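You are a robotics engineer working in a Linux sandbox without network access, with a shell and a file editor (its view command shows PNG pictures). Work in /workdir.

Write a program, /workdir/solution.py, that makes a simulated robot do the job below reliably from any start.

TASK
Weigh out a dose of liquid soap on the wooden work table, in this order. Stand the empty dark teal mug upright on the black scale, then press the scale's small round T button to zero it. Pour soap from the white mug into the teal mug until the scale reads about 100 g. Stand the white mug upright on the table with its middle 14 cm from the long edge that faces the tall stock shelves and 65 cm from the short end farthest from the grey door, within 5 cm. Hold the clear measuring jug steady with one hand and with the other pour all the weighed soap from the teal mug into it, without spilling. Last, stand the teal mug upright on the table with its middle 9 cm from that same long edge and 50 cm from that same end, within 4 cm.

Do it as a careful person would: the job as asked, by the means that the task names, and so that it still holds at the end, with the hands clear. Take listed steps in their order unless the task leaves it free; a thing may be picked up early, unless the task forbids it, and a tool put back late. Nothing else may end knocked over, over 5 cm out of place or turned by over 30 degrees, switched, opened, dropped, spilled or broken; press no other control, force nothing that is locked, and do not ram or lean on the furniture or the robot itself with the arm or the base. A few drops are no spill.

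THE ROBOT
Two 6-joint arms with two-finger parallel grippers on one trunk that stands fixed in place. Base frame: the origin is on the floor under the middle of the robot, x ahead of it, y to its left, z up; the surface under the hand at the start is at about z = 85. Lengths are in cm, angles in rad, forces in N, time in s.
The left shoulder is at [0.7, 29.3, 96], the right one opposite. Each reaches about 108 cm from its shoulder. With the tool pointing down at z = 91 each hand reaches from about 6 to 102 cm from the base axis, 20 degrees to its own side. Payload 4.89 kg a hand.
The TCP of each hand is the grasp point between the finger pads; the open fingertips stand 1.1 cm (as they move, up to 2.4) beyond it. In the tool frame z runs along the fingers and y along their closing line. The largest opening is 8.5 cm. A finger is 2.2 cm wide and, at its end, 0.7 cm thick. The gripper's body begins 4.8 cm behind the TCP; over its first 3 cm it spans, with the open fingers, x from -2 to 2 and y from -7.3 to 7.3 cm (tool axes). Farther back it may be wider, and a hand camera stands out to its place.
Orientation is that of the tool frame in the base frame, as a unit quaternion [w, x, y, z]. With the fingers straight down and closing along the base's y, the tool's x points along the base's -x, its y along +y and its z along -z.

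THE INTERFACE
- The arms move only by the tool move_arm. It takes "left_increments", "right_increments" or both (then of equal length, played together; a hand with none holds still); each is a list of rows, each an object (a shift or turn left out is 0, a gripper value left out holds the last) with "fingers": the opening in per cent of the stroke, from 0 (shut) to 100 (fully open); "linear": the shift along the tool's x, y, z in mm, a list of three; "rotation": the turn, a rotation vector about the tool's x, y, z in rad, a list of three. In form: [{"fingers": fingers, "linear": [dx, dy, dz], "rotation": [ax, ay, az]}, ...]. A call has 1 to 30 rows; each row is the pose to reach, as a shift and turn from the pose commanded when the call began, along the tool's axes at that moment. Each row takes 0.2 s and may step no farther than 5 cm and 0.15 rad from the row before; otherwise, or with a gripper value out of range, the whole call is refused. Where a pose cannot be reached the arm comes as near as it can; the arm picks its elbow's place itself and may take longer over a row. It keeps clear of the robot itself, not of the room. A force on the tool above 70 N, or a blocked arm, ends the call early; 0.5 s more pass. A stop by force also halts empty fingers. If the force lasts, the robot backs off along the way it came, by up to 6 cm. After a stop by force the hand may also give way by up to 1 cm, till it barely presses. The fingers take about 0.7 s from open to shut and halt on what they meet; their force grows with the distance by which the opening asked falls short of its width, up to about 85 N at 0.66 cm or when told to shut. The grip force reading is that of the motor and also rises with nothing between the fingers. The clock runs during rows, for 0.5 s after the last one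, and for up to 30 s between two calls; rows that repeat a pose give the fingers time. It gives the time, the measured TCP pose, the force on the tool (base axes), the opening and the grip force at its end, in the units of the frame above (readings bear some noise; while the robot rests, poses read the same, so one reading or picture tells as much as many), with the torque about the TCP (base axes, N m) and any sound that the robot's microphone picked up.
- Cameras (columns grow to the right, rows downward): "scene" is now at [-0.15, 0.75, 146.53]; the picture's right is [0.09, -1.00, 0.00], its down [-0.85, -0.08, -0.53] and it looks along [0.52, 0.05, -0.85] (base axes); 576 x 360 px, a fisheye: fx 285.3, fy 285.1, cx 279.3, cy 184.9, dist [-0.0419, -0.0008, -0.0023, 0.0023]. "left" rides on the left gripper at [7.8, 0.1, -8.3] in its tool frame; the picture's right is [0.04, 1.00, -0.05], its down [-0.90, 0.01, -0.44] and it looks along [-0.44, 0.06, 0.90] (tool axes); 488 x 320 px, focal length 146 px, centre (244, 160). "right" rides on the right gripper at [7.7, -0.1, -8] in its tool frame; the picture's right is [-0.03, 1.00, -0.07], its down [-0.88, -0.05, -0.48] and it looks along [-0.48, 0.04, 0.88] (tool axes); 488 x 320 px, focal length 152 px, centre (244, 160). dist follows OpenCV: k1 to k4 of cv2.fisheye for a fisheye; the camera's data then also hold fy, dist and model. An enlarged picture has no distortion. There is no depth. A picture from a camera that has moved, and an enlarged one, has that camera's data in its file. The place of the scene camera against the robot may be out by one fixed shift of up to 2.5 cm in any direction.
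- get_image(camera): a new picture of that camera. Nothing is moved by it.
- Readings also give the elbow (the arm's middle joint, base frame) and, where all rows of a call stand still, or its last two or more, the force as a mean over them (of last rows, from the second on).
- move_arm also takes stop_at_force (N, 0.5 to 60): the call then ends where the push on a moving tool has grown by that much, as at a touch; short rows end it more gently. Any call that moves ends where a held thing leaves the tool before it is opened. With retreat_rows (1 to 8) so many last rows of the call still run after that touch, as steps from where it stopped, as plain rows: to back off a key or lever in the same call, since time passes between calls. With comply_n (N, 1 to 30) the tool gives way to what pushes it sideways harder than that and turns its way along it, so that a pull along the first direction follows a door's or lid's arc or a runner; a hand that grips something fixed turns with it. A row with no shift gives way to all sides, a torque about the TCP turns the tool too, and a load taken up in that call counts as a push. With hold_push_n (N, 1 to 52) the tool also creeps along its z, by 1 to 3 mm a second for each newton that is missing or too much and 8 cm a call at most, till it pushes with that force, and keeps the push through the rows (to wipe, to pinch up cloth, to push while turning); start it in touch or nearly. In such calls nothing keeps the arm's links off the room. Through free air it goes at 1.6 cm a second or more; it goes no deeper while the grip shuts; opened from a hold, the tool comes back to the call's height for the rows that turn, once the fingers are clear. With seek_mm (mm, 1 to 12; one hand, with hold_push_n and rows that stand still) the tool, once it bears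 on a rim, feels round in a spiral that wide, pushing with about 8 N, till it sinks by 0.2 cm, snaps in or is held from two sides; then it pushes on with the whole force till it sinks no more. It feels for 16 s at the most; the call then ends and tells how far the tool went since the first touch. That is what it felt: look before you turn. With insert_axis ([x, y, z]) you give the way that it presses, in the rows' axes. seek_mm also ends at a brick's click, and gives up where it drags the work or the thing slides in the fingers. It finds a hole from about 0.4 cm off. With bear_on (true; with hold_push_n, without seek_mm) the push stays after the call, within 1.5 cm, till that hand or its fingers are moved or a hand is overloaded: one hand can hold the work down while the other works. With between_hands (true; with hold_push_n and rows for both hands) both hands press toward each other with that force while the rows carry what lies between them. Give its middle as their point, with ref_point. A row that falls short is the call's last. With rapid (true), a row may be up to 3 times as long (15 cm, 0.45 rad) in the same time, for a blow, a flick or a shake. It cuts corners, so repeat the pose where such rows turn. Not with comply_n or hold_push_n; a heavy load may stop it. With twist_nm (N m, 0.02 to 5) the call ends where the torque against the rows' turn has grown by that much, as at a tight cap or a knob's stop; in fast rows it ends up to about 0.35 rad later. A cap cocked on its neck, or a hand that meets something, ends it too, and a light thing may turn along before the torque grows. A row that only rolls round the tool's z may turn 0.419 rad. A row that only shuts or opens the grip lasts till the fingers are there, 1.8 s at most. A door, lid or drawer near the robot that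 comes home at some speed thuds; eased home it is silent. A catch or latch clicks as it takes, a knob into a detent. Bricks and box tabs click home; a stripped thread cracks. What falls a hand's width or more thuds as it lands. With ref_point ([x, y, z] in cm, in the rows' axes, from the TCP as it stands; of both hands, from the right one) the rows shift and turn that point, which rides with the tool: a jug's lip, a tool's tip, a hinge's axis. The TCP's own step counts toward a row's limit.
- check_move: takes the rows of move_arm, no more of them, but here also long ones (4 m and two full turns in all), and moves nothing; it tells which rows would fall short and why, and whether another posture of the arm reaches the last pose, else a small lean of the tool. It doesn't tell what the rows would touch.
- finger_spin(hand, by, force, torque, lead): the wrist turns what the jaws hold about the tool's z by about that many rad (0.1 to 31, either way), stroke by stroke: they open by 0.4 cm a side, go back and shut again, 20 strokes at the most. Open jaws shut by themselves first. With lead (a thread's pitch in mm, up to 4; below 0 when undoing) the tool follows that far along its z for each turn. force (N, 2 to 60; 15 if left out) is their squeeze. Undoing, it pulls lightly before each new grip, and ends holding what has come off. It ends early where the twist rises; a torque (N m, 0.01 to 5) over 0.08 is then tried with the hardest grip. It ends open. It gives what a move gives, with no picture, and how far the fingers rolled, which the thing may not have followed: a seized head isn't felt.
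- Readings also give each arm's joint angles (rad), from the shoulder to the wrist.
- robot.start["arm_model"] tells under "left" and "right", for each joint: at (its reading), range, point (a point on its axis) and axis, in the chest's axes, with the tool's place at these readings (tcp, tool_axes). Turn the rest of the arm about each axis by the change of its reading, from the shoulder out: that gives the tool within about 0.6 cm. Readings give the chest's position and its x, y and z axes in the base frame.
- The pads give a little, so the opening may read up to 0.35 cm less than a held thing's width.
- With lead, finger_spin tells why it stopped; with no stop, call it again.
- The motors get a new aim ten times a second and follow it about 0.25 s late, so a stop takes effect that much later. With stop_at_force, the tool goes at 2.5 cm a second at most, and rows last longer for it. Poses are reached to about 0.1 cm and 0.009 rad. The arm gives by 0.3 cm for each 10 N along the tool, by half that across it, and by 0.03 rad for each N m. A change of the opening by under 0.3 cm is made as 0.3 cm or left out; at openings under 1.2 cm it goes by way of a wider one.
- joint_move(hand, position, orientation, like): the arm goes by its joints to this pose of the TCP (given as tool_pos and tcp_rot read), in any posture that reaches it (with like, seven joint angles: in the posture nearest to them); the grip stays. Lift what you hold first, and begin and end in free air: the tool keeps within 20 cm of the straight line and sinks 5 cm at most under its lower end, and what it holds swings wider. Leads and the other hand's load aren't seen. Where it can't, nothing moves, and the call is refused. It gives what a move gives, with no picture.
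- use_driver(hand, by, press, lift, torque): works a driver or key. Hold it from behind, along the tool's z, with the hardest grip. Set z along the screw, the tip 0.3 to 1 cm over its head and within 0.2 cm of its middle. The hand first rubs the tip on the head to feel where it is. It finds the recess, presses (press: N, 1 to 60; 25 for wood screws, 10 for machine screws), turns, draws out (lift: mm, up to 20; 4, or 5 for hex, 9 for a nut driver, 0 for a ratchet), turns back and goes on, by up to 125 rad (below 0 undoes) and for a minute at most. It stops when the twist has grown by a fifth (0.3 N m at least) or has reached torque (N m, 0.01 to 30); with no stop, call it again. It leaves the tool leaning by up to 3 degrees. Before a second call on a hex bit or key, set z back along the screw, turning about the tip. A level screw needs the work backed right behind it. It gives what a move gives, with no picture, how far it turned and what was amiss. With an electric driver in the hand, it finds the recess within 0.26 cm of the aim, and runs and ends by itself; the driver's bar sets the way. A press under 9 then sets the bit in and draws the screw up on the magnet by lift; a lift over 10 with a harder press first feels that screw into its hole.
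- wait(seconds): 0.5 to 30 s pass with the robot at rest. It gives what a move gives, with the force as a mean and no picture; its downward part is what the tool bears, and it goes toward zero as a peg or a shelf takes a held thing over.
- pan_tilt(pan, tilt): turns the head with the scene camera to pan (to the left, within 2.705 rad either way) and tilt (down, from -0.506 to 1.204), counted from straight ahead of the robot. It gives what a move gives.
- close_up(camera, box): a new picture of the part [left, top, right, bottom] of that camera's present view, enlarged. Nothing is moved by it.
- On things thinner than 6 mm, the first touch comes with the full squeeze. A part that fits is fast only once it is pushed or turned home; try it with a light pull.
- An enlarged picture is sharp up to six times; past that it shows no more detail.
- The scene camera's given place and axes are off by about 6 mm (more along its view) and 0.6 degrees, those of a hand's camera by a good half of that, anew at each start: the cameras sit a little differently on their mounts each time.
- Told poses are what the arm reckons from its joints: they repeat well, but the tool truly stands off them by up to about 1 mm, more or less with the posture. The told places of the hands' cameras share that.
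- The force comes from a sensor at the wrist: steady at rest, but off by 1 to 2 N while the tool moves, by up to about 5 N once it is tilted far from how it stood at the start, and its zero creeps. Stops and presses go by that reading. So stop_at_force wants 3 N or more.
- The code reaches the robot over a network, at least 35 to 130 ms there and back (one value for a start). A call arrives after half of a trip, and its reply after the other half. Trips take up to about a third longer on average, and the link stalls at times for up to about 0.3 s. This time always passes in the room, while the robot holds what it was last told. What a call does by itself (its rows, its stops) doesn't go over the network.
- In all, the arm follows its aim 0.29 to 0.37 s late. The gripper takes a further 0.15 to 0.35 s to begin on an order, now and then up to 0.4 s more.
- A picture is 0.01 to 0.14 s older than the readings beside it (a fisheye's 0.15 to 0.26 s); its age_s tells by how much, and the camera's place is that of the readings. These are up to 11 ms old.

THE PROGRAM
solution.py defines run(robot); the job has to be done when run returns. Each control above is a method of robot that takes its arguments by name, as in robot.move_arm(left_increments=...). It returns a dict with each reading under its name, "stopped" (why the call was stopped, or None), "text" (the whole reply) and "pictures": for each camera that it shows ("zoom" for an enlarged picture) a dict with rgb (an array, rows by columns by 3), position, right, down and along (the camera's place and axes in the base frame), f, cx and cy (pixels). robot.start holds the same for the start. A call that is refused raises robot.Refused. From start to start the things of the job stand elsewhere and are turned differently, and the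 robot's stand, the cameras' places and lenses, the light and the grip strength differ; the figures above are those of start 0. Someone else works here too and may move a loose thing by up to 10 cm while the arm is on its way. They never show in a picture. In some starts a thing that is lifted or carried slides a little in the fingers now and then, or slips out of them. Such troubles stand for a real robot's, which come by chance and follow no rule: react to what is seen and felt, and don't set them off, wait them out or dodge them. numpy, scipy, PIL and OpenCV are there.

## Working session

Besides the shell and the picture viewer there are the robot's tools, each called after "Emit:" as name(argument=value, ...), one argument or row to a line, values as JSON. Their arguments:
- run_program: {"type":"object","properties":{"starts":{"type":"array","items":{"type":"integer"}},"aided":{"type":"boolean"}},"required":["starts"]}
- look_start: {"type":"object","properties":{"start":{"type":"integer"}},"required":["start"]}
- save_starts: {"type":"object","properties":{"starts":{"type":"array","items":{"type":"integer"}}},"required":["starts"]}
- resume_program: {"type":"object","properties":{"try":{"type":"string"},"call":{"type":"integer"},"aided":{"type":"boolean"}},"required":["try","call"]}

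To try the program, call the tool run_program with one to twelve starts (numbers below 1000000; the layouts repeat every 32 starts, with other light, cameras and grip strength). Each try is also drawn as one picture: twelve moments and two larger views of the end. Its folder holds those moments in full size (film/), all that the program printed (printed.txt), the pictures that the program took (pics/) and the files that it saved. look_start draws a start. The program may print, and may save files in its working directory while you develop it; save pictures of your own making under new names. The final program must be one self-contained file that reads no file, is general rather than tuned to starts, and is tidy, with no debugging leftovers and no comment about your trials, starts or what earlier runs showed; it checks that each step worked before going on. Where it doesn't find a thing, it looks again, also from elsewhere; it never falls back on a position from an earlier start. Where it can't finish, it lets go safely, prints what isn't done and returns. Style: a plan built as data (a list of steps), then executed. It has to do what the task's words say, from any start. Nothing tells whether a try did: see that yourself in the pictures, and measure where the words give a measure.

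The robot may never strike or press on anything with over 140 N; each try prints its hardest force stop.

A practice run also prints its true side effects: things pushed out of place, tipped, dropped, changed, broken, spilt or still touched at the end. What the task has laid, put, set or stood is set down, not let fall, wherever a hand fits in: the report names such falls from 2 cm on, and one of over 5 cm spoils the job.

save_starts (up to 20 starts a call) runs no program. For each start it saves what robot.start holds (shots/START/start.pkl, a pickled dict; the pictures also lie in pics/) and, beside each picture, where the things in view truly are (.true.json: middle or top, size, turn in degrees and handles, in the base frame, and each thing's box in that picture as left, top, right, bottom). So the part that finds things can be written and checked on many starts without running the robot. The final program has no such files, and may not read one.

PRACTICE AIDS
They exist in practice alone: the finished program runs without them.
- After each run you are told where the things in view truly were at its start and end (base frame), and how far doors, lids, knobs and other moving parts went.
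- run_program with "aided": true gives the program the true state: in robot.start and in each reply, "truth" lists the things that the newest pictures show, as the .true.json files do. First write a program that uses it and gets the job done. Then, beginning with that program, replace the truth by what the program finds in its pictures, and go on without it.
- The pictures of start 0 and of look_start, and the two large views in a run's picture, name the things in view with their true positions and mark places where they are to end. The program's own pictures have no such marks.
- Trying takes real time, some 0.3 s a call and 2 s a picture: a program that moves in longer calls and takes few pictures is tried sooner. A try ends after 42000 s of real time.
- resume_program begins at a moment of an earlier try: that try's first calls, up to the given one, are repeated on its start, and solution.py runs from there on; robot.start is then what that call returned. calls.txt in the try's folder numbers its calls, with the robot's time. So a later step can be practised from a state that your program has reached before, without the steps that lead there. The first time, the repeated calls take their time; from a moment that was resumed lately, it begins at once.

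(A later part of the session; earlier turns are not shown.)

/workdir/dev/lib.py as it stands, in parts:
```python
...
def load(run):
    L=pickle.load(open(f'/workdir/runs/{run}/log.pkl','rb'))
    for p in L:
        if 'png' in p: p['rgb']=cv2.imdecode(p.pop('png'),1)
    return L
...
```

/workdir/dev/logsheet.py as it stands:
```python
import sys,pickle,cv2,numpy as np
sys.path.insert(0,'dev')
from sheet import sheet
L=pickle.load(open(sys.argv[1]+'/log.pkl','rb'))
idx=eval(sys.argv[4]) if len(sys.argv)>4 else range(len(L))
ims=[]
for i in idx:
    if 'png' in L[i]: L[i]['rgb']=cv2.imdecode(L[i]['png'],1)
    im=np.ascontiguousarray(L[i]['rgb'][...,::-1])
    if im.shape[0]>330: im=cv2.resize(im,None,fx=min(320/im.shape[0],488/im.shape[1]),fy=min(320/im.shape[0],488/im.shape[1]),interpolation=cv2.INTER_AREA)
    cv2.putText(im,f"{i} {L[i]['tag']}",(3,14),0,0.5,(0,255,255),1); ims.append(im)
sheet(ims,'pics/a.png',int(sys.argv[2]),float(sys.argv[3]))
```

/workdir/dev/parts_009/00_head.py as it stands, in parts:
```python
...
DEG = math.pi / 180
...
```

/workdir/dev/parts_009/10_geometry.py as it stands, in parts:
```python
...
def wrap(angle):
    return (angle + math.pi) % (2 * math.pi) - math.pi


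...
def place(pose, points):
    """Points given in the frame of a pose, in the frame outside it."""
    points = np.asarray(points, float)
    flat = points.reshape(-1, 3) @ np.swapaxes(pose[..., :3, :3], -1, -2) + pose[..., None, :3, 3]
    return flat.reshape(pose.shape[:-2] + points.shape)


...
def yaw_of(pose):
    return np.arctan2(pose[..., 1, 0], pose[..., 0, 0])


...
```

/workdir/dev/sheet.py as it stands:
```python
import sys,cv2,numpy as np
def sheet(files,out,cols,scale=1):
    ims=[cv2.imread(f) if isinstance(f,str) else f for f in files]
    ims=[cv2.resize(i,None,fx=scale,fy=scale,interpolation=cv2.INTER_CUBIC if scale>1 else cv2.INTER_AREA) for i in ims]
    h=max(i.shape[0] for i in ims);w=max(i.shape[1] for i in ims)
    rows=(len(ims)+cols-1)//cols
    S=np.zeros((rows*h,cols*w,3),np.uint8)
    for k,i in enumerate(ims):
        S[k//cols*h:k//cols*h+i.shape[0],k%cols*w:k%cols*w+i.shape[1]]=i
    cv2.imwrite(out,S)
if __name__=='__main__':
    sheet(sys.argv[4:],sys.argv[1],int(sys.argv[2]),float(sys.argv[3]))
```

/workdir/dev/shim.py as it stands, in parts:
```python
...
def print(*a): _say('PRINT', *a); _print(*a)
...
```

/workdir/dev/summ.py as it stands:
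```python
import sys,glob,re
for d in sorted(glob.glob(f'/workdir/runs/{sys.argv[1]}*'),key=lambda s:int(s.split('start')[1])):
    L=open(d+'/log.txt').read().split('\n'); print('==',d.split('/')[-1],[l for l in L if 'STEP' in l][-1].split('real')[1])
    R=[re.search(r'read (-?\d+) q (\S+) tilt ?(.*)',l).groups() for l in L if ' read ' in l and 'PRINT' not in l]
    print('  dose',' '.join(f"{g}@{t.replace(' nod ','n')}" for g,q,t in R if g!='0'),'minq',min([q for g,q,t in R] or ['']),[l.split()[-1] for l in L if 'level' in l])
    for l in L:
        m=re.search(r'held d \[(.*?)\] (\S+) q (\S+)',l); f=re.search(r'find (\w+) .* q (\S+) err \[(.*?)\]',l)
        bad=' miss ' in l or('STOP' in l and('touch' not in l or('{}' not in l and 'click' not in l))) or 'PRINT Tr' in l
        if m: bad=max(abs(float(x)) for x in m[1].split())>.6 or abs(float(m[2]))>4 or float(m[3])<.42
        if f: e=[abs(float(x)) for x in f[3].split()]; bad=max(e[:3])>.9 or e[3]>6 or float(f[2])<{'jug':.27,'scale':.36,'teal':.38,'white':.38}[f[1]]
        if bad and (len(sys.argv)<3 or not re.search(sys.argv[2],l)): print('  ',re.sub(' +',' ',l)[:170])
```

Emit:
run_program(
  starts=[8,10,11,12,13,14,15,32,33,34,35,36],
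  aided=true,
)

```text
start 8: the program ran to its end; ended at 420 s after 227 calls; force stops 0; side effects: none; picture: runs/010_start8/film.png
truly, at the start (base frame, cm): tooth mug middle [85.5, -5.3, 90.5], turned 68.0 degrees; table scale pan top [67.9, -1.9, 87.4], turned 169.0 degrees; tooth mug middle [97.5, -29.5, 90.5], turned 82.0 degrees; work table top [129.1, -7.1, 85.6], turned 175.0 degrees; measuring jug middle [45.1, 7.5, 92.8], turned 76.0 degrees; nail brush middle [43.7, -10.2, 87.4], turned -176.0 degrees
truly, at the end (base frame, cm): tooth mug middle [67.7, -2.0, 92.3], turned -89.0 degrees; table scale pan top [67.9, -1.9, 87.4], turned 169.0 degrees; table scale tare button middle [64.4, 9.4, 87.5], slid to -0.0 (shut 0.0, open 0.2); tooth mug middle [99.4, -4.6, 90.5], turned 125.0 degrees; work table top [129.1, -7.1, 85.6], turned 175.0 degrees; measuring jug middle [44.9, 7.6, 92.8], turned 79.0 degrees; water softener tap middle [80.5, -42.5, 109.1], turned to 0.0 degrees (shut 0.0, open 90.0); bath thermometer middle [43.4, -27.1, 86.2], turned 179.0 degrees
truly, parts that move: water softener tap turns from 0 (shut) to 90 (open) degrees: 0 at the start, 0 to 0 on the way, 0 at the end; table scale tare button slides from 0 (shut) to 2 (open) mm: -0 at the start, -0 to 1.8 on the way, -0 at the end; guest shampoo flip top turns from 0 (shut) to 150 (open) degrees: -0 at the start, -0 to -0 on the way, -0 at the end; plasters drawer slides from 0 (shut) to 272 (open) mm: 0 at the start, 0 to 0 on the way, 0 at the end; cloths drawer slides from 0 (shut) to 272 (open) mm: 0 at the start, 0 to 0 on the way, 0 at the end
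RESIDUAL 2
The job is done.

start 10: the program ran to its end; ended at 445 s after 242 calls; force stops 0; side effects: none; picture: runs/010_start10/film.png
truly, at the start (base frame, cm): tooth mug middle [86.3, 7.1, 90.7], turned 29.0 degrees; table scale pan top [64.8, -1.7, 87.6], turned 179.0 degrees; tooth mug middle [92.0, -24.0, 90.7], turned -66.0 degrees; work table top [125.9, -4.0, 85.8], turned 178.0 degrees; measuring jug middle [40.0, -0.9, 93.1], turned 178.0 degrees; nail brush middle [36.9, -11.3, 87.6], turned 162.0 degrees
truly, at the end (base frame, cm): tooth mug middle [64.9, -1.6, 92.5], turned -17.0 degrees; table scale pan top [64.8, -1.7, 87.6], turned 179.0 degrees; table scale tare button middle [59.5, 8.8, 87.7], slid to -0.0 (shut 0.0, open 0.2); tooth mug middle [96.4, -2.7, 90.7], turned -27.0 degrees; work table top [125.9, -4.0, 85.8], turned 178.0 degrees; measuring jug middle [40.1, -0.6, 93.1], turned 176.0 degrees; bath thermometer middle [43.9, -27.4, 86.4], turned -176.0 degrees; water softener tap middle [81.0, -39.9, 109.3], turned to 0.0 degrees (shut 0.0, open 90.0)
truly, parts that move: water softener tap turns from 0 (shut) to 90 (open) degrees: 0 at the start, 0 to 0 on the way, 0 at the end; guest shampoo flip top turns from 0 (shut) to 150 (open) degrees: -0 at the start, -0 to -0 on the way, -0 at the end; table scale tare button slides from 0 (shut) to 2 (open) mm: -0 at the start, -0 to 1.4 on the way, -0 at the end; cloths drawer slides from 0 (shut) to 272 (open) mm: 0 at the start, 0 to 0 on the way, 0 at the end; plasters drawer slides from 0 (shut) to 272 (open) mm: 0 at the start, 0 to 0 on the way, 0 at the end
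RESIDUAL 2
The job is done.

start 11: the program ran to its end; ended at 418 s after 238 calls; force stops 0; side effects: none; picture: runs/010_start11/film.png
truly, at the start (base frame, cm): tooth mug middle [77.9, 9.7, 89.2], turned -56.0 degrees; table scale pan top [58.5, 7.1, 86.1], turned -179.0 degrees; tooth mug middle [92.9, -14.5, 89.2], turned -95.0 degrees; work table top [121.6, 8.1, 84.3], turned -180.0 degrees; measuring jug middle [36.2, 12.0, 91.6], turned 131.0 degrees; nail brush middle [37.0, -11.5, 86.1], turned 174.0 degrees; guest shampoo flip top middle [68.8, -15.7, 92.0], turned to -0.0 degrees (shut 0.0, open 150.0); blue cleaning cloth middle [54.5, -12.3, 84.4], its own corners [[62.3, -4.9, 84.4], [47.6, -4.7, 84.4], [46.9, -19.4, 84.4], [61.6, -19.7, 84.4]], 100% lying open; water softener tap middle [74.0, -30.9, 107.8], turned to 0.0 degrees (shut 0.0, open 90.0); bath thermometer middle [38.1, -25.2, 84.9], turned -168.0 degrees; guest shampoo bottle middle [68.8, -15.8, 87.9], turned -177.0 degrees; table scale middle [58.5, 8.9, 85.2], turned -179.0 degrees; face cream lid middle [76.7, -9.8, 88.3], turned -180.0 degrees
truly, at the end (base frame, cm): tooth mug middle [58.5, 6.6, 91.0], turned 123.0 degrees; table scale pan top [58.5, 7.1, 86.1], turned -179.0 degrees; table scale tare button middle [52.8, 17.4, 86.2], slid to -0.0 (shut 0.0, open 0.2); tooth mug middle [91.7, 7.9, 89.2], turned -111.0 degrees; work table top [121.6, 8.1, 84.3], turned -180.0 degrees; measuring jug middle [36.2, 12.0, 91.6], turned 131.0 degrees; water softener tap middle [74.0, -30.9, 107.8], turned to 0.0 degrees (shut 0.0, open 90.0)
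truly, parts that move: guest shampoo flip top turns from 0 (shut) to 150 (open) degrees: -0 at the start, -0 to -0 on the way, -0 at the end; water softener tap turns from 0 (shut) to 90 (open) degrees: 0 at the start, 0 to 0 on the way, 0 at the end; table scale tare button slides from 0 (shut) to 2 (open) mm: -0 at the start, -0 to 2 on the way, -0 at the end; soap press lever turns from 100 (shut) to 0 (open) degrees: 100 at the start, 100 to 100 on the way, 100 at the end; cloths drawer slides from 0 (shut) to 272 (open) mm: 0 at the start, 0 to 0 on the way, 0 at the end; plasters drawer slides from 0 (shut) to 272 (open) mm: 0 at the start, 0 to 0 on the way, 0 at the end
RESIDUAL 2
The job is done.

start 12: the program ran to its end; ended at 153 s after 88 calls; force stops 0; side effects: none; picture: runs/010_start12/film.png
truly, at the start (base frame, cm): tooth mug middle [72.4, -3.9, 90.7], turned 148.0 degrees; table scale pan top [56.3, -6.6, 87.6], turned 178.0 degrees; tooth mug middle [98.7, -15.5, 90.7], turned 18.0 degrees; work table top [118.8, -10.6, 85.8], turned 175.0 degrees; measuring jug middle [37.3, 2.5, 93.0], turned 1.0 degrees; nail brush middle [37.1, -15.4, 87.6], turned -135.0 degrees
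truly, at the end (base frame, cm): tooth mug middle [56.1, -7.0, 92.5], turned 125.0 degrees; table scale tare button middle [51.0, 4.0, 87.7], slid to -0.0 (shut 0.0, open 0.2); tooth mug middle [98.7, -15.5, 90.7], turned 18.0 degrees; work table top [118.8, -10.6, 85.8], turned 175.0 degrees; measuring jug middle [37.3, 2.5, 93.0], turned 1.0 degrees; water softener tap middle [71.2, -43.8, 109.3], turned to 0.0 degrees (shut 0.0, open 90.0); water softener middle [68.1, -46.6, 102.5], turned 132.0 degrees; bath thermometer middle [30.3, -34.1, 86.4], turned -133.0 degrees
truly, parts that move: water softener tap turns from 0 (shut) to 90 (open) degrees: 0 at the start, 0 to 0 on the way, 0 at the end; guest shampoo flip top turns from 0 (shut) to 150 (open) degrees: -0 at the start, -0 to -0 on the way, -0 at the end; soap press lever turns from 100 (shut) to 0 (open) degrees: 100 at the start, 100 to 100 on the way, 100 at the end; table scale tare button slides from 0 (shut) to 2 (open) mm: -0 at the start, -0 to 1.8 on the way, -0 at the end; plasters drawer slides from 0 (shut) to 272 (open) mm: 0 at the start, 0 to 0 on the way, 0 at the end; cloths drawer slides from 0 (shut) to 272 (open) mm: 0 at the start, 0 to 0 on the way, 0 at the end; battery tester contact flap turns from 0 (shut) to 110 (open) degrees: 105 at the start, 105 to 105 on the way, 105 at the end
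Trouble while trying to pour 100 g of soap into the teal mug: the right hand did not get there: stopped in row 24 (right hand): the arm was blocked; the commanded pose is now the measured one.
Trouble while trying to pour 100 g of soap into the teal mug: the right hand did not get there: stopped in row 24 (right hand): the arm was blocked (forearm on something outside); the commanded pose is now the measured one.
Trouble while trying to pour 100 g of soap into the teal mug: the right hand did not get there: stopped in row 24 (right hand): the arm was blocked (forearm on something outside); the commanded pose is now the measured one.
Trouble while trying to pour 100 g of soap into the teal mug: the right hand did not get there: stopped in row 20 (right hand): the arm was blocked (forearm on something outside); the commanded pose is now the measured one.
Not done: pour 100 g of soap into the teal mug; stand the white mug at its place; hold the jug and pour the soap into it; stand the teal mug at its place; make sure that the white mug is still at its place; make sure that the teal mug is still at its place; bring the hands clear; dev: weigh what is left.

start 13: the program ran to its end; ended at 798 s after 364 calls; force stops 0; side effects: none; picture: runs/010_start13/film.png
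truly, at the start (base frame, cm): tooth mug middle [92.1, 0.8, 90.9], turned -126.0 degrees; table scale pan top [66.6, -0.7, 87.8], turned 174.0 degrees; table scale tare button middle [62.3, 10.3, 87.9], slid to -0.0 (shut 0.0, open 0.2); tooth mug middle [97.2, -18.8, 90.9], turned -12.0 degrees; work table top [129.1, -5.4, 86.0], turned 174.0 degrees; measuring jug middle [46.1, 7.3, 93.2], turned 7.0 degrees; water softener tap middle [78.6, -36.1, 109.5], turned to 0.0 degrees (shut 0.0, open 90.0); guest shampoo flip top middle [75.2, -24.5, 93.7], turned to -0.0 degrees (shut 0.0, open 150.0); blue cleaning cloth middle [60.1, -18.0, 86.1], its own corners [[68.7, -11.5, 86.1], [54.1, -9.6, 86.1], [51.8, -24.1, 86.1], [66.4, -26.1, 86.1]], 100% lying open; nail brush middle [44.1, -6.1, 87.7], turned 168.0 degrees; bath thermometer middle [39.4, -31.1, 86.6], turned 156.0 degrees; guest shampoo bottle middle [75.2, -24.6, 89.6], turned 176.0 degrees; water softener middle [78.9, -40.3, 102.7], turned -176.0 degrees; face cream lid middle [82.5, -18.1, 90.5], turned 174.0 degrees; table scale middle [66.8, 1.1, 86.9], turned 174.0 degrees
truly, at the end (base frame, cm): tooth mug middle [66.9, 0.2, 92.7], turned 122.0 degrees; table scale pan top [66.6, -0.7, 87.8], turned 174.0 degrees; table scale tare button middle [62.3, 10.3, 87.9], slid to -0.0 (shut 0.0, open 0.2); tooth mug middle [99.3, -2.7, 90.9], turned 37.0 degrees; work table top [129.1, -5.4, 86.0], turned 174.0 degrees; measuring jug middle [46.1, 7.0, 93.2], turned 5.0 degrees; water softener tap middle [78.6, -36.1, 109.5], turned to 0.0 degrees (shut 0.0, open 90.0); bath thermometer middle [39.4, -31.1, 86.6], turned 156.0 degrees
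truly, parts that move: table scale tare button slides from 0 (shut) to 2 (open) mm: -0 at the start, -0 to 1 on the way, -0 at the end; water softener tap turns from 0 (shut) to 90 (open) degrees: 0 at the start, 0 to 0 on the way, 0 at the end; guest shampoo flip top turns from 0 (shut) to 150 (open) degrees: -0 at the start, -0 to -0 on the way, -0 at the end; cloths drawer slides from 0 (shut) to 272 (open) mm: 0 at the start, 0 to 0 on the way, 0 at the end; plasters drawer slides from 0 (shut) to 272 (open) mm: 0 at the start, 0 to 0 on the way, 0 at the end
Trouble while trying to hold the jug and pour the soap into it: the left hand did not get there: it fell short.
Trouble while trying to hold the jug and pour the soap into it: the left hand did not get there: it fell short.
Trouble while trying to hold the jug and pour the soap into it: the left hand did not get there: it fell short.
Trouble while trying to hold the jug and pour the soap into it: the left hand did not get there: it fell short.
Not done: hold the jug and pour the soap into it; stand the teal mug at its place; make sure that the white mug is still at its place; make sure that the teal mug is still at its place; bring the hands clear; dev: weigh what is left.

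start 14: the program ran to its end; ended at 434 s after 226 calls; force stops 0; side effects: none; picture: runs/010_start14/film.png
truly, at the start (base frame, cm): tooth mug middle [89.9, 20.9, 89.4], turned 54.0 degrees; table scale pan top [65.8, 10.9, 86.3], turned 178.0 degrees; tooth mug middle [94.2, -4.1, 89.4], turned -137.0 degrees; work table top [127.9, 13.6, 84.5], turned -178.0 degrees; measuring jug middle [42.8, 7.7, 91.7], turned -21.0 degrees; nail brush middle [40.0, -2.1, 86.2], turned 172.0 degrees; bath thermometer middle [48.2, -17.0, 85.1], turned -160.0 degrees; table scale middle [65.9, 12.7, 85.4], turned 178.0 degrees; blue cleaning cloth middle [61.5, -9.0, 84.6], its own corners [[69.1, -1.4, 84.6], [54.3, -1.6, 84.6], [54.2, -16.3, 84.6], [68.9, -16.1, 84.6]], 100% lying open
truly, at the end (base frame, cm): tooth mug middle [66.1, 11.3, 91.2], turned -53.0 degrees; table scale pan top [65.8, 10.9, 86.3], turned 178.0 degrees; table scale tare button middle [60.7, 21.5, 86.4], slid to -0.0 (shut 0.0, open 0.2); tooth mug middle [98.2, 12.7, 89.4], turned 166.0 degrees; work table top [127.9, 13.6, 84.5], turned -178.0 degrees; measuring jug middle [42.8, 7.8, 91.7], turned -20.0 degrees
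truly, parts that move: water softener tap turns from 0 (shut) to 90 (open) degrees: 0 at the start, 0 to 0 on the way, 0 at the end; table scale tare button slides from 0 (shut) to 2 (open) mm: -0 at the start, -0 to 1.3 on the way, -0 at the end; cloths drawer slides from 0 (shut) to 272 (open) mm: 0 at the start, 0 to 0 on the way, 0 at the end; plasters drawer slides from 0 (shut) to 272 (open) mm: 0 at the start, 0 to 0 on the way, 0 at the end; guest shampoo flip top turns from 0 (shut) to 150 (open) degrees: -0 at the start, -0 to -0 on the way, -0 at the end
RESIDUAL 2
The job is done.

start 15: the program ran to its end; ended at 524 s after 271 calls; force stops 0; side effects: none; picture: runs/010_start15/film.png
truly, at the start (base frame, cm): tooth mug middle [86.7, 16.0, 89.9], turned -98.0 degrees; table scale pan top [65.8, 8.5, 86.8], turned 173.0 degrees; tooth mug middle [95.9, -6.1, 89.9], turned -42.0 degrees; work table top [128.1, 7.0, 85.0], turned 179.0 degrees; measuring jug middle [44.1, 12.9, 92.3], turned 15.0 degrees; nail brush middle [45.9, -2.3, 86.9], turned -169.0 degrees; bath thermometer middle [38.6, -14.4, 85.6], turned -161.0 degrees
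truly, at the end (base frame, cm): tooth mug middle [66.0, 8.5, 91.7], turned 176.0 degrees; table scale pan top [65.8, 8.5, 86.8], turned 173.0 degrees; table scale tare button middle [61.6, 19.5, 86.9], slid to -0.0 (shut 0.0, open 0.2); tooth mug middle [98.5, 7.8, 89.9], turned -34.0 degrees; work table top [128.1, 7.0, 85.0], turned 179.0 degrees; measuring jug middle [44.2, 12.9, 92.3], turned 14.0 degrees; water softener tap middle [80.2, -30.3, 108.5], turned to 0.0 degrees (shut 0.0, open 90.0)
truly, parts that move: water softener tap turns from 0 (shut) to 90 (open) degrees: 0 at the start, 0 to 0 on the way, 0 at the end; guest shampoo flip top turns from 0 (shut) to 150 (open) degrees: -0 at the start, -0 to -0 on the way, -0 at the end; table scale tare button slides from 0 (shut) to 2 (open) mm: -0 at the start, -0 to 0.2 on the way, -0 at the end; cloths drawer slides from 0 (shut) to 272 (open) mm: 0 at the start, 0 to 0 on the way, 0 at the end; plasters drawer slides from 0 (shut) to 272 (open) mm: 0 at the start, 0 to 0 on the way, 0 at the end
Trouble while trying to hold the jug and pour the soap into it: soap is left in the teal mug.
RESIDUAL 2
The job is done.

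start 32: the program ran to its end; ended at 475 s after 257 calls; force stops 0; side effects: none; picture: runs/010_start32/film.png
truly, at the start (base frame, cm): tooth mug middle [85.9, 6.0, 89.9], turned 46.0 degrees; table scale pan top [66.1, -1.6, 86.8], turned 173.0 degrees; tooth mug middle [100.9, -11.9, 89.9], turned -68.0 degrees; work table top [128.6, -4.7, 85.0], turned 176.0 degrees; measuring jug middle [44.5, 1.5, 92.2], turned -70.0 degrees; nail brush middle [39.3, -9.3, 86.6], turned 122.0 degrees
truly, at the end (base frame, cm): tooth mug middle [65.9, -1.3, 91.7], turned 39.0 degrees; table scale pan top [66.1, -1.6, 86.8], turned 173.0 degrees; table scale tare button middle [61.9, 9.4, 86.9], slid to -0.0 (shut 0.0, open 0.2); tooth mug middle [99.0, -2.1, 89.9], turned -16.0 degrees; work table top [128.6, -4.7, 85.0], turned 176.0 degrees; measuring jug middle [44.3, 1.4, 92.2], turned -73.0 degrees
truly, parts that move: water softener tap turns from 0 (shut) to 90 (open) degrees: 0 at the start, 0 to 0 on the way, 0 at the end; guest shampoo flip top turns from 0 (shut) to 150 (open) degrees: -0 at the start, -0 to -0 on the way, -0 at the end; table scale tare button slides from 0 (shut) to 2 (open) mm: -0 at the start, -0 to -0 on the way, -0 at the end; plasters drawer slides from 0 (shut) to 272 (open) mm: 0 at the start, 0 to 0 on the way, 0 at the end; cloths drawer slides from 0 (shut) to 272 (open) mm: 0 at the start, 0 to 0 on the way, 0 at the end
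Trouble while trying to zero the scale: the scale does not read zero.
RESIDUAL 2
The job is done.

start 33: the program ran to its end; ended at 388 s after 226 calls; force stops 0; side effects: none; picture: runs/010_start33/film.png
truly, at the start (base frame, cm): tooth mug middle [80.2, 11.1, 88.9], turned -169.0 degrees; table scale pan top [60.6, 14.1, 85.8], turned -180.0 degrees; tooth mug middle [91.5, 5.0, 88.9], turned -97.0 degrees; work table top [123.8, 20.7, 84.0], turned -175.0 degrees; measuring jug middle [41.4, 13.1, 91.3], turned 85.0 degrees; nail brush middle [38.7, -1.2, 85.8], turned -158.0 degrees; bath thermometer middle [41.7, -19.5, 84.6], turned 170.0 degrees
truly, at the end (base frame, cm): tooth mug middle [60.7, 13.2, 90.7], turned 1.0 degrees; table scale pan top [60.6, 14.1, 85.8], turned -180.0 degrees; table scale tare button middle [55.0, 24.5, 85.9], slid to -0.0 (shut 0.0, open 0.2); tooth mug middle [94.1, 18.5, 88.9], turned -65.0 degrees; work table top [123.8, 20.7, 84.0], turned -175.0 degrees; measuring jug middle [41.6, 13.1, 91.3], turned 82.0 degrees
truly, parts that move: water softener tap turns from 0 (shut) to 90 (open) degrees: 0 at the start, 0 to 0 on the way, 0 at the end; table scale tare button slides from 0 (shut) to 2 (open) mm: -0 at the start, -0 to 1.2 on the way, -0 at the end; guest shampoo flip top turns from 0 (shut) to 150 (open) degrees: -0 at the start, -0 to -0 on the way, -0 at the end; plasters drawer slides from 0 (shut) to 272 (open) mm: 0 at the start, 0 to 0 on the way, 0 at the end; cloths drawer slides from 0 (shut) to 272 (open) mm: 0 at the start, 0 to 0 on the way, 0 at the end
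RESIDUAL 0
The job is done.

start 34: the program ran to its end; ended at 446 s after 255 calls; force stops 0; side effects: none; picture: runs/010_start34/film.png
truly, at the start (base frame, cm): tooth mug middle [81.1, 21.0, 90.3], turned 131.0 degrees; table scale pan top [60.8, 11.5, 87.1], turned -177.0 degrees; tooth mug middle [87.2, -11.4, 90.3], turned -175.0 degrees; work table top [123.4, 18.6, 85.3], turned -174.0 degrees; measuring jug middle [41.2, 6.6, 92.6], turned 12.0 degrees; nail brush middle [43.1, -4.1, 87.0], turned -158.0 degrees; bath thermometer middle [43.0, -19.2, 85.9], turned 165.0 degrees
truly, at the end (base frame, cm): tooth mug middle [61.1, 11.7, 92.1], turned 124.0 degrees; table scale pan top [60.8, 11.5, 87.1], turned -177.0 degrees; table scale tare button middle [54.8, 21.6, 87.3], slid to -0.0 (shut 0.0, open 0.2); tooth mug middle [93.6, 16.2, 90.3], turned -159.0 degrees; work table top [123.4, 18.6, 85.3], turned -174.0 degrees; measuring jug middle [41.2, 6.6, 92.6], turned 12.0 degrees
truly, parts that move: water softener tap turns from 0 (shut) to 90 (open) degrees: 0 at the start, 0 to 0 on the way, 0 at the end; table scale tare button slides from 0 (shut) to 2 (open) mm: -0 at the start, -0 to 1.1 on the way, -0 at the end; cloths drawer slides from 0 (shut) to 272 (open) mm: 0 at the start, 0 to 0 on the way, 0 at the end; plasters drawer slides from 0 (shut) to 272 (open) mm: 0 at the start, 0 to 0 on the way, 0 at the end; guest shampoo flip top turns from 0 (shut) to 150 (open) degrees: -0 at the start, -0 to -0 on the way, -0 at the end
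RESIDUAL 2
The job is done.

start 35: the program ran to its end; ended at 426 s after 239 calls; force stops 0; side effects: none; picture: runs/010_start35/film.png
truly, at the start (base frame, cm): tooth mug middle [79.3, -6.5, 89.2], turned -156.0 degrees; table scale pan top [61.7, 0.5, 86.1], turned 176.0 degrees; tooth mug middle [91.8, -15.3, 89.2], turned -9.0 degrees; work table top [123.0, 0.8, 84.3], turned 179.0 degrees; measuring jug middle [41.3, 0.6, 91.5], turned -4.0 degrees; nail brush middle [34.2, -14.7, 85.9], turned -176.0 degrees
truly, at the end (base frame, cm): tooth mug middle [61.7, 0.4, 91.0], turned 169.0 degrees; table scale pan top [61.7, 0.5, 86.1], turned 176.0 degrees; table scale tare button middle [57.1, 11.3, 86.2], slid to -0.0 (shut 0.0, open 0.2); tooth mug middle [93.0, 1.3, 89.2], turned 1.0 degrees; work table top [123.0, 0.8, 84.3], turned 179.0 degrees; measuring jug middle [41.3, 0.5, 91.5], turned -6.0 degrees; water softener tap middle [76.1, -42.4, 107.8], turned to 0.0 degrees (shut 0.0, open 90.0); bath thermometer middle [34.4, -28.9, 84.9], turned -157.0 degrees
truly, parts that move: water softener tap turns from 0 (shut) to 90 (open) degrees: 0 at the start, 0 to 0 on the way, 0 at the end; guest shampoo flip top turns from 0 (shut) to 150 (open) degrees: -0 at the start, -0 to -0 on the way, -0 at the end; table scale tare button slides from 0 (shut) to 2 (open) mm: -0 at the start, -0 to -0 on the way, -0 at the end; cloths drawer slides from 0 (shut) to 272 (open) mm: 0 at the start, 0 to 0 on the way, 0 at the end; plasters drawer slides from 0 (shut) to 272 (open) mm: 0 at the start, 0 to 0 on the way, 0 at the end
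RESIDUAL 0
The job is done.

start 36: the program ran to its end; ended at 307 s after 166 calls; force stops 0; side effects: none; picture: runs/010_start36/film.png
truly, at the start (base frame, cm): tooth mug middle [85.6, 10.1, 90.1], turned -151.0 degrees; table scale pan top [57.4, -1.6, 87.0], turned 173.0 degrees; tooth mug middle [94.3, -23.4, 90.1], turned -13.0 degrees; work table top [120.8, -1.5, 85.2], turned 179.0 degrees; measuring jug middle [38.3, 2.8, 92.4], turned 147.0 degrees; water softener tap middle [74.6, -33.2, 108.7], turned to 0.0 degrees (shut 0.0, open 90.0); nail brush middle [34.7, -17.2, 86.8], turned -137.0 degrees; blue cleaning cloth middle [53.1, -19.7, 85.3], its own corners [[61.1, -12.5, 85.3], [46.4, -11.8, 85.3], [45.3, -26.4, 85.3], [60.0, -27.2, 85.3]], 100% lying open; guest shampoo flip top middle [68.5, -23.2, 92.8], turned to -0.0 degrees (shut 0.0, open 150.0); bath thermometer middle [33.9, -32.9, 85.8], turned -156.0 degrees; guest shampoo bottle middle [68.5, -23.3, 88.8], turned -179.0 degrees; table scale middle [57.7, 0.2, 86.1], turned 173.0 degrees
truly, at the end (base frame, cm): tooth mug middle [57.3, -1.9, 91.9], turned 171.0 degrees; table scale tare button middle [53.2, 9.4, 87.1], slid to -0.0 (shut 0.0, open 0.2); tooth mug middle [94.1, -23.1, 90.1], turned -13.0 degrees; work table top [120.8, -1.5, 85.2], turned 179.0 degrees; measuring jug middle [38.3, 2.8, 92.4], turned 147.0 degrees; water softener tap middle [74.6, -33.2, 108.7], turned to 0.0 degrees (shut 0.0, open 90.0); bath thermometer middle [33.9, -32.9, 85.8], turned -156.0 degrees
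truly, parts that move: water softener tap turns from 0 (shut) to 90 (open) degrees: 0 at the start, 0 to 0 on the way, 0 at the end; guest shampoo flip top turns from 0 (shut) to 150 (open) degrees: -0 at the start, -0 to -0 on the way, -0 at the end; soap press lever turns from 100 (shut) to 0 (open) degrees: 100 at the start, 100 to 100 on the way, 100 at the end; table scale tare button slides from 0 (shut) to 2 (open) mm: -0 at the start, -0 to 0.9 on the way, -0 at the end; cloths drawer slides from 0 (shut) to 272 (open) mm: 0 at the start, 0 to 0 on the way, 0 at the end; plasters drawer slides from 0 (shut) to 272 (open) mm: 0 at the start, 0 to 0 on the way, 0 at the end; battery tester test button slides from 0 (shut) to 3 (open) mm: -0 at the start, -0 to -0 on the way, -0 at the end
Trouble while trying to pour 100 g of soap into the teal mug: there is no clear way to pour.
Trouble while trying to pour 100 g of soap into the teal mug: there is no clear way to pour.
Trouble while trying to pour 100 g of soap into the teal mug: there is no clear way to pour.
Trouble while trying to pour 100 g of soap into the teal mug: there is no clear way to pour.
Not done: pour 100 g of soap into the teal mug; stand the white mug at its place; hold the jug and pour the soap into it; stand the teal mug at its place; make sure that the white mug is still at its place; make sure that the teal mug is still at its place; bring the hands clear; dev: weigh what is left.
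```

```bash
cd /workdir && python dev/summ.py 010 'PRINT' | cut -c1-200 | head -90; python dev/t_moved.py 010
```

```text
== 010_start8  3341 cpu 42
  dose 3@51.0 3@54.5 32@58.0 34@61.5 67@65.0 70@67.4n11 70@69.5n10 100@71.6n10 101@0.0 2@0.0 minq 0.94 ['0.5']
    82 130.8 p45 find teal 3 [67.62 -1.94 97.68] q 0.35 err [ 0.02 -0.04 0.48 0. ]
   168 262.1 p85 find jug 2 [ 44.76 6.24 100.58] q 0.2 err [-0.02 0.05 0.53 0.86]
== 010_start10  3744 cpu 43
  dose 7@54.5 7@58.0 36@61.5 37@65.0 72@68.5 76@70.5n9 92@72.2n8 94@73.0n2 97@73.8n2 97@74.6n1 99@75.4n1 99@0.0 2@0.0 minq 0.93 ['0.6']
   186 296.7 p93 find jug 2 [ 41.93 -0.72 100.61] q 0.16 err [0.59 0.23 0.26 2.17]
== 010_start11  3877 cpu 44
  dose 11@54.5 11@58.0 42@61.5 43@65.0 79@68.5 82@70.0n7 92@71.3n6 94@72.1n2 97@72.9n2 98@73.7n1 99@0.0 2@0.0 minq 0.94 ['0.5']
   166 235.8 p86 find teal 1 [58.39 6.64 96.34] q 0.34 err [-0.11 0.04 0.44 0. ]
== 010_start12  325 cpu 25
  dose  minq 0.94 []
    13 25.9 p4 find white 4 [ 98.91 -15.77 95.86] q 0.37 err [ 0.21 -0.27 0.26 0. ]
    66 109.5 p37 STOP stopped in row 24 (right hand): the arm was blocked {} [[0.0, -2.0, -2.0]]
    73 122.6 p42 STOP stopped in row 24 (right hand): the arm was blocked (forearm on something outside) {} [[-0.0, -1.0, -4.0]]
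    80 135.7 p47 STOP stopped in row 24 (right hand): the arm was blocked (forearm on something outside) {} [[0.0, -2.0, -1.0]]
    87 147.9 p52 STOP stopped in row 20 (right hand): the arm was blocked (forearm on something outside) {} [[0.0, -0.0, -2.0]]
== 010_start13  4779 cpu 64
  dose 11@54.5 11@58.0 43@61.5 45@65.0 78@68.5 81@70.1n7 92@71.4n6 95@72.2n2 96@73.0n1 98@73.8n1 98@0.0 minq 0.91 []
   165 269.7 p82 find scale 1 [63.62 1.01 88.3 ] q 0.42 err [-3.18 -0.07 0.5 -0.3 ]
   183 310.1 p91 find jug 2 [ 44.66 6.68 101. ] q 0.26 err [-0.1 -0.46 0.55 -0.37]
   196 347.5 p95 miss [0.31 1.05 0.81] [-2.96 5.97 -6.12] time_s: 347.5
   233 442.2 p108 find jug 2 [ 45.24 6.91 101. ] q 0.29 err [ 0.39 -0.1 0.55 13.97]
   246 480.1 p112 miss [0.22 0.55 0.37] [-1.38 3.01 -2.63] time_s: 480.1
   296 611.9 p129 miss [0.15 0.55 0.56] [-1.96 3.89 -4.08] time_s: 611.9
   346 744.5 p146 miss [0.11 0.54 0.5 ] [-1.07 2.88 -3.34] time_s: 744.5
== 010_start14  3475 cpu 44
  dose 26@58.0 28@61.5 61@65.0 62@67.8 62@70.5n12 103@73.2n12 103@0.0 2@0.0 minq 0.95 ['0.7']
    81 135.3 p45 find teal 3 [66.08 11.57 96.17] q 0.36 err [0.08 0.27 0.07 0. ]
   144 227.7 p74 held d [ 0.56 -0.03 0.64] -1.19 q 0.6 err [0.05 0.04 0.23 2. ]
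== 010_start15  3936 cpu 53
  dose 5@51.0 5@54.5 34@58.0 36@61.5 70@65.0 73@67.1n10 73@69.1n9 98@71.0n9 98@0.0 2@0.0 minq 0.93 ['8.0', '0.7']
== 010_start32  3809 cpu 47
  dose 45@ 4@54.5 4@58.0 36@61.5 36@65.0 71@68.5 74@70.6n9 91@72.4n8 94@73.2n3 97@74.0n2 97@74.8n1 99@75.6n1 99@0.0 2@0.0 minq 0.92 ['0.7']
    98 171.3 p53 find teal 3 [65.71 -1.02 97.03] q 0.21 err [-0.19 0.38 0.43 0. ]
   200 323.4 p101 find jug 2 [43.9 2.88 99.93] q 0.24 err [ -0.14 0.11 0.48 139.56]
== 010_start33  3760 cpu 42
  dose 15@51.0 15@54.5 50@58.0 53@61.5 85@64.9 89@65.9n5 94@66.7n3 97@67.5n2 98@68.3n1 98@0.0 minq 0.91 ['0.6']
    80 120.2 p45 find teal 3 [61.19 12.8 96.18] q 0.36 err [ 0.49 -0.5 0.58 0. ]
   169 243.7 p87 find jug 2 [41.35 11.02 99.08] q 0.21 err [ 0.07 -0.73 0.53 14.69]
== 010_start34  3772 cpu 49
  dose 7@51.0 7@54.5 35@58.0 37@61.5 71@65.0 74@67.1n9 91@68.9n8 95@69.7n3 96@70.5n1 97@71.3n1 99@72.1n1 99@0.0 2@0.0 minq 0.91 ['0.5']
== 010_start35  4050 cpu 44
  dose 4@51.0 4@54.5 33@58.0 54@61.5 72@64.8 84@66.8n9 88@67.9n5 91@68.8n4 94@69.6n3 96@70.4n2 97@71.2n1 98@72.0n1 98@0.0 minq 0.93 ['0.9']
    31 46.6 p19 held d [ 0.3 0.06 -0.64] 0.0 q 0.74 err [-0.04 -0.19 -0.07 0. ]
    71 113.1 p40 held d [ 0.22 0.09 -0.61] 0.0 q 0.66 err [ 0.02 -0.14 -0.04 0. ]
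   173 251.4 p90 held d [ 0.28 0.08 -0.64] 0.0 q 0.73 err [ 0.01 -0.11 -0.07 0. ]
   202 346.5 p99 held d [ 0.01 -0.02 0.15] 5.08 q 0.71 err [ 0.01 -0.04 0.1 4. ]
   224 397.3 p108 held d [ 0.25 0.11 -0.66] 0.0 q 0.75 err [-0.05 -0.22 -0.09 0. ]
== 010_start36  665 cpu 44
  dose  minq 0.96 []
    13 25.1 p4 find white 4 [ 94.09 -23.34 95.22] q 0.35 err [-0.21 0.06 0.22 0. ]
010_start8 []
010_start10 []
010_start11 []
010_start12 ['p38 t114 water softener tap [ 71.2 -45.8 109.3] -> [ 70.9 -45.  109.3]', 'p38 t114 water softener [ 68.  -48.6 102.5] -> [ 67.7 -47.7 102.5]', 'p48 t141 water softener tap [ 70.9 -45.  109.3] -> [ 70.6 -44.2 109.3]', 'p48 t141 water softener [ 67.7 -47.7 102.5] -> [ 67.5 -47.  102.5]']
010_start13 []
010_start14 []
010_start15 []
010_start32 []
010_start33 []
010_start34 ['p39 t107 worn soap end [114.7   0.1  85.9] -> [115.4  -7.1  85.9]']
010_start35 []
010_start36 ['p17 t41 mug now [76.9  6.5 90.1] (9.4) d ways take close_in inspect_mug']
```

```bash
cd /workdir && for s in 12 13 36; do echo == $s; grep -E "BEGIN|softener|vivid|table|miss|STOP.*block" runs/010_start$s/log.txt | sed 's/  */ /g' | cut -c1-260 | head -19; done
```

```text
== 12
 13 25.9 p4 table [25.33 10.45 86.06] -4.36 q 0.67 goals [89.07 -8.45 86.06] [74.5 -2.33 86.06]
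 19 25.9 p10 softener [ 63.23 -34.93] [ 65.26 -23.82] q 0.12
 19 25.9 p10 vivid [ 72.84 -24.06] q 0.42
 19 25.9 p10 vivid [ 65.05 -31.49] q 0.26
 21 25.9 p12 STEP find the table and the things on it True real 61 cpu 8
 26 43.0 p16 BEGIN grip the teal mug left [76.56 0.93 98.32] y-128 p45 cost 0.25 # 0
 36 59.6 p20 BEGIN stand the teal mug there left [ 56.76 -6.68 100.57] y-150 p46 cost 0.05 # 0
 50 83.6 p28 BEGIN press the button left [51.33 3.9 96.51] y-135 p55 cost 0.84 # 0
 66 109.5 p37 STOP stopped in row 24 (right hand): the arm was blocked {} [[0.0, -2.0, -2.0]]
 73 122.6 p42 STOP stopped in row 24 (right hand): the arm was blocked (forearm on something outside) {} [[-0.0, -1.0, -4.0]]
 80 135.7 p47 STOP stopped in row 24 (right hand): the arm was blocked (forearm on something outside) {} [[0.0, -2.0, -1.0]]
 87 147.9 p52 STOP stopped in row 20 (right hand): the arm was blocked (forearm on something outside) {} [[0.0, -0.0, -2.0]]
== 13
 13 25.8 p4 table [36.22 18.5 86.5 ] -6.48 q 0.67 goals [99.22 -2.74 86.5 ] [84.88 3.92 86.5 ]
 19 25.8 p10 softener [ 78.97 -45.77] [ 78.47 -34.48] q 0.35
 19 25.8 p10 vivid [ 80.65 -19.15] q 0.3
 19 25.8 p10 vivid [ 74.28 -25.67] q 0.34
 21 25.8 p12 STEP find the table and the things on it True real 62 cpu 8
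 26 42.9 p16 BEGIN grip the teal mug left [91.16 6.67 98.76] y-82 p45 cost 0.23 # 0
 36 61.3 p20 BEGIN stand the teal mug there left [ 66.92 -0.56 100.93] y-135 p45 cost 0.05 # 0
 50 84.5 p28 BEGIN press the button left [62.19 10.06 97.02] y-105 p65 cost 0.53 # 0
 67 116.0 p37 BEGIN grip the white mug right [ 93.46 -15.01 99.65] y-52 p55 cost 1.47 # 0
 78 142.3 p41 BEGIN pour right [ 66.52 -10.24 107.4 ] y90 p54 [90. 0.] cost 0.3 # 0
156 246.4 p79 BEGIN stand the white mug there right [98.61 -2.75 99.11] y0 p54 cost 0.36 # 0
169 278.8 p85 BEGIN grip the teal mug left [69.54 6.63 98.28] y-112 p25 cost 2.63 # 0
179 298.4 p89 BEGIN pour left [ 47.32 19.34 116.3 ] y-55 p27 [-105. 50.] cost 2.34 # 0
181 310.1 p89 BEGIN take the jug's handle right [ 57.88 8.21 104.86] y-173 p59 cost 0.16 # 0
196 347.5 p95 miss [0.31 1.05 0.81] [-2.96 5.97 -6.12] time_s: 347.5
207 385.5 p96 BEGIN put the teal mug down left [ 66.94 -0.14 100.73] y-128 p25 cost 0.05 # 0
219 410.9 p102 BEGIN grip the teal mug left [69.76 7.15 98.28] y-112 p25 cost 2.68 # 0
229 430.5 p106 BEGIN pour left [ 47.28 19.38 116.58] y-55 p26 [-105. 50.] cost 2.07 # 0
231 442.2 p106 BEGIN take the jug's handle right [ 56.25 8.01 105.61] y-173 p72 cost 0.05 # 0
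== 36
 13 25.1 p4 table [26.07 14.58 85.42] -1.39 q 0.7 goals [90.71 -0.99 85.42] [75.83 4.37 85.42]
 19 25.1 p10 softener [ 77.8 -42.34] [ 74.01 -31.69] q 0.38
 19 25.1 p10 vivid [ 75.29 -18.22] q 0.56
 19 25.1 p10 vivid [ 67.95 -23.65] q 0.32
 21 25.1 p12 STEP find the table and the things on it True real 59 cpu 8
 26 41.2 p16 BEGIN grip the teal mug left [87.2 16.2 97.67] y-105 p45 cost 0.21 # 0
 28 45.1 p17 BEGIN grip the teal mug left [79.92 11.82 97.67] y-120 p45 cost 0.22 # 0
 38 62.2 p21 BEGIN stand the teal mug there left [57.97 -1.54 99.91] y-157 p45 cost 0.05 # 0
 52 85.0 p29 BEGIN press the button left [53.14 9.28 95.93] y-98 p65 cost 0.39 # 0
 69 115.6 p38 BEGIN grip the white mug right [ 91.29 -16.59 96.6 ] y-68 p35 cost 1.53 # 0
 80 131.9 p43 BEGIN put the white mug down right [ 93.87 -22.55 98.04] y-68 p35 cost 0.41 # 0
 95 167.0 p50 BEGIN grip the white mug right [ 91.41 -16.47 96.6 ] y-68 p35 cost 1.53 # 0
106 183.1 p55 BEGIN put the white mug down right [ 93.87 -22.53 98.06] y-67 p36 cost 0.41 # 0
121 218.1 p62 BEGIN grip the white mug right [ 91.36 -16.43 96.6 ] y-68 p35 cost 1.52 # 0
132 234.1 p67 BEGIN put the white mug down right [ 93.8 -22.36 98.05] y-68 p36 cost 0.4 # 0
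147 268.9 p74 BEGIN grip the white mug right [ 91.27 -16.38 96.6 ] y-68 p35 cost 1.52 # 0
158 285.0 p79 BEGIN put the white mug down right [ 93.73 -22.31 98.07] y-68 p36 cost 0.39 # 0
```

```bash
cd /workdir && python - <<'E'
exec(open('/workdir/dev/lib.py').read())
L=load('010_start12')
print([(i,p['cam'],p['tag'][-20:],p['rgb'].shape[:2]) for i,p in enumerate(L[:13])])
for d in sorted(glob.glob('runs/00[789]*')+glob.glob('runs/010*')):
    try: L=pickle.load(open(d+'/log.pkl','rb'))
    except: continue
    T={}
    for p in L[:13]:
        for t in p['st'].get('truth',[]): T.setdefault(t['name'],t)
    if 'water softener' not in T or 'table' not in L[-1]: continue
    tb=L[-1]['table']; f=lambda n:place(np.linalg.inv(tb),T[n]['centre'])[:2].round(1) if n in T else None
    print(d[5:],f('water softener'),round(wrap(T['water softener']['yaw']*DEG-yaw_of(tb)-math.pi)/DEG),T['water softener']['size'],f('face cream lid'),f('guest shampoo bottle'))
E
python dev/logsheet.py runs/010_start12 3 1.0 "[0,1,2,3,4,10]"; grep -A12 "347.5 p95" runs/010_start13/log.txt | head -5; ls runs/010_start13; sed -n 194,198p runs/010_start13/calls.txt | cut -c1-400
```

```text
[(0, 'scene', 'survey aim_head', (360, 576)), (1, 'left', 'survey tour', (320, 488)), (2, 'left', 'survey tour', (320, 488)), (3, 'right', 'survey tour', (320, 488)), (4, 'right', 'survey tour', (320, 488)), (5, 'left', 'survey survey', (320, 488)), (6, 'left', 'survey survey', (320, 488)), (7, 'right', 'survey survey', (320, 488)), (8, 'right', 'survey survey', (320, 488)), (9, 'scene', 'rvey survey overview', (576, 576)), (10, 'scene', 'rvey survey overview', (576, 576)), (11, 'scene', 'y survey locate find', (576, 576)), (12, 'scene', 'y survey locate find', (576, 576))]
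008_start0 [ 54.8 -56.8] -1 [14.0, 22.0, 33.5] None None
008_start1 [ 51.7 -52.7] 10 [14.0, 22.0, 33.5] None None
009_start0 [ 54.8 -56.3] -1 [14.0, 22.0, 33.5] None None
009_start10 [ 48.7 -55.1] -42 [14.0, 22.0, 33.5] [ 49.7 -31.7] [ 42.8 -38.5]
009_start2 [ 50.2 -56. ] 33 [14.0, 22.0, 33.5] None None
009_start3 [ 48.3 -62.6] 5 [14.0, 22.0, 33.5] None None
009_start4 [ 51.1 -50.6] 19 [14.0, 22.0, 33.5] [ 50.1 -31.3] [ 43.4 -36.7]
009_start5 [ 49.2 -60.1] 20 [14.0, 22.0, 33.5] None None
009_start6 [ 52.6 -52.5] 4 [14.0, 22.0, 33.5] None [ 43.1 -37.8]
009_start7 [ 53.4 -54.2] -5 [14.0, 22.0, 33.5] None None
009_start8 [ 49.5 -57.9] -7 [14.0, 22.0, 33.5] [ 50.  -31.3] [ 44.1 -37.6]
009_start9 [ 50. -52.] 20 [14.0, 22.0, 33.5] None [ 43.7 -36.7]
010_start10 [ 48.6 -55. ] -42 [14.0, 22.0, 33.5] [ 49.7 -31.6] [ 42.8 -38.4]
010_start11 [ 49.1 -56.3] 30 [14.0, 22.0, 33.5] [ 49.9 -31.5] [ 41.9 -37.4]
010_start12 [ 47.  -55.6] -46 [14.0, 22.0, 33.5] [ 49.8 -31.2] [ 42.8 -38.2]
010_start13 [ 49.  -53.6] 10 [14.0, 22.0, 33.5] [ 50.1 -31.1] [ 43.6 -38.4]
010_start14 [ 53.8 -63.1] 10 [14.0, 22.0, 33.5] None None
010_start15 [ 48.9 -56.7] 15 [14.0, 22.0, 33.5] None None
010_start32 [ 54.6 -56.6] -1 [14.0, 22.0, 33.5] None None
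010_start33 [ 51.5 -52.2] 10 [14.0, 22.0, 33.5] None None
010_start34 [ 50.1 -56.2] 32 [14.0, 22.0, 33.5] None None
010_start35 [ 49.3 -61.9] 5 [14.0, 22.0, 33.5] None None
010_start36 [ 51.1 -50.6] 19 [14.0, 22.0, 33.5] [ 50.1 -31.3] [ 43.3 -36.8]
010_start8 [ 49.5 -57.9] -7 [14.0, 22.0, 33.5] [ 50.  -31.3] [ 44.1 -37.6]
196  347.5 p95    miss [0.31 1.05 0.81] [-2.96  5.97 -6.12] time_s: 347.5
left_tool_pos: [44.38, 8.67, 107.68]
left_tcp_rot: [0.564, -0.512, 0.64, -0.1]
left_force: [0.8, 0.7, 0.6]
left_moment: [-0.05, 0.15, -0.03]
calls.txt
film
film.png
log.pkl
log.txt
pics
printed.txt
solution.py
194 344.0 s wait
195 344.1 s get_image
196 347.5 s move_arm
197 352.4 s move_arm
198 355.0 s wait
```

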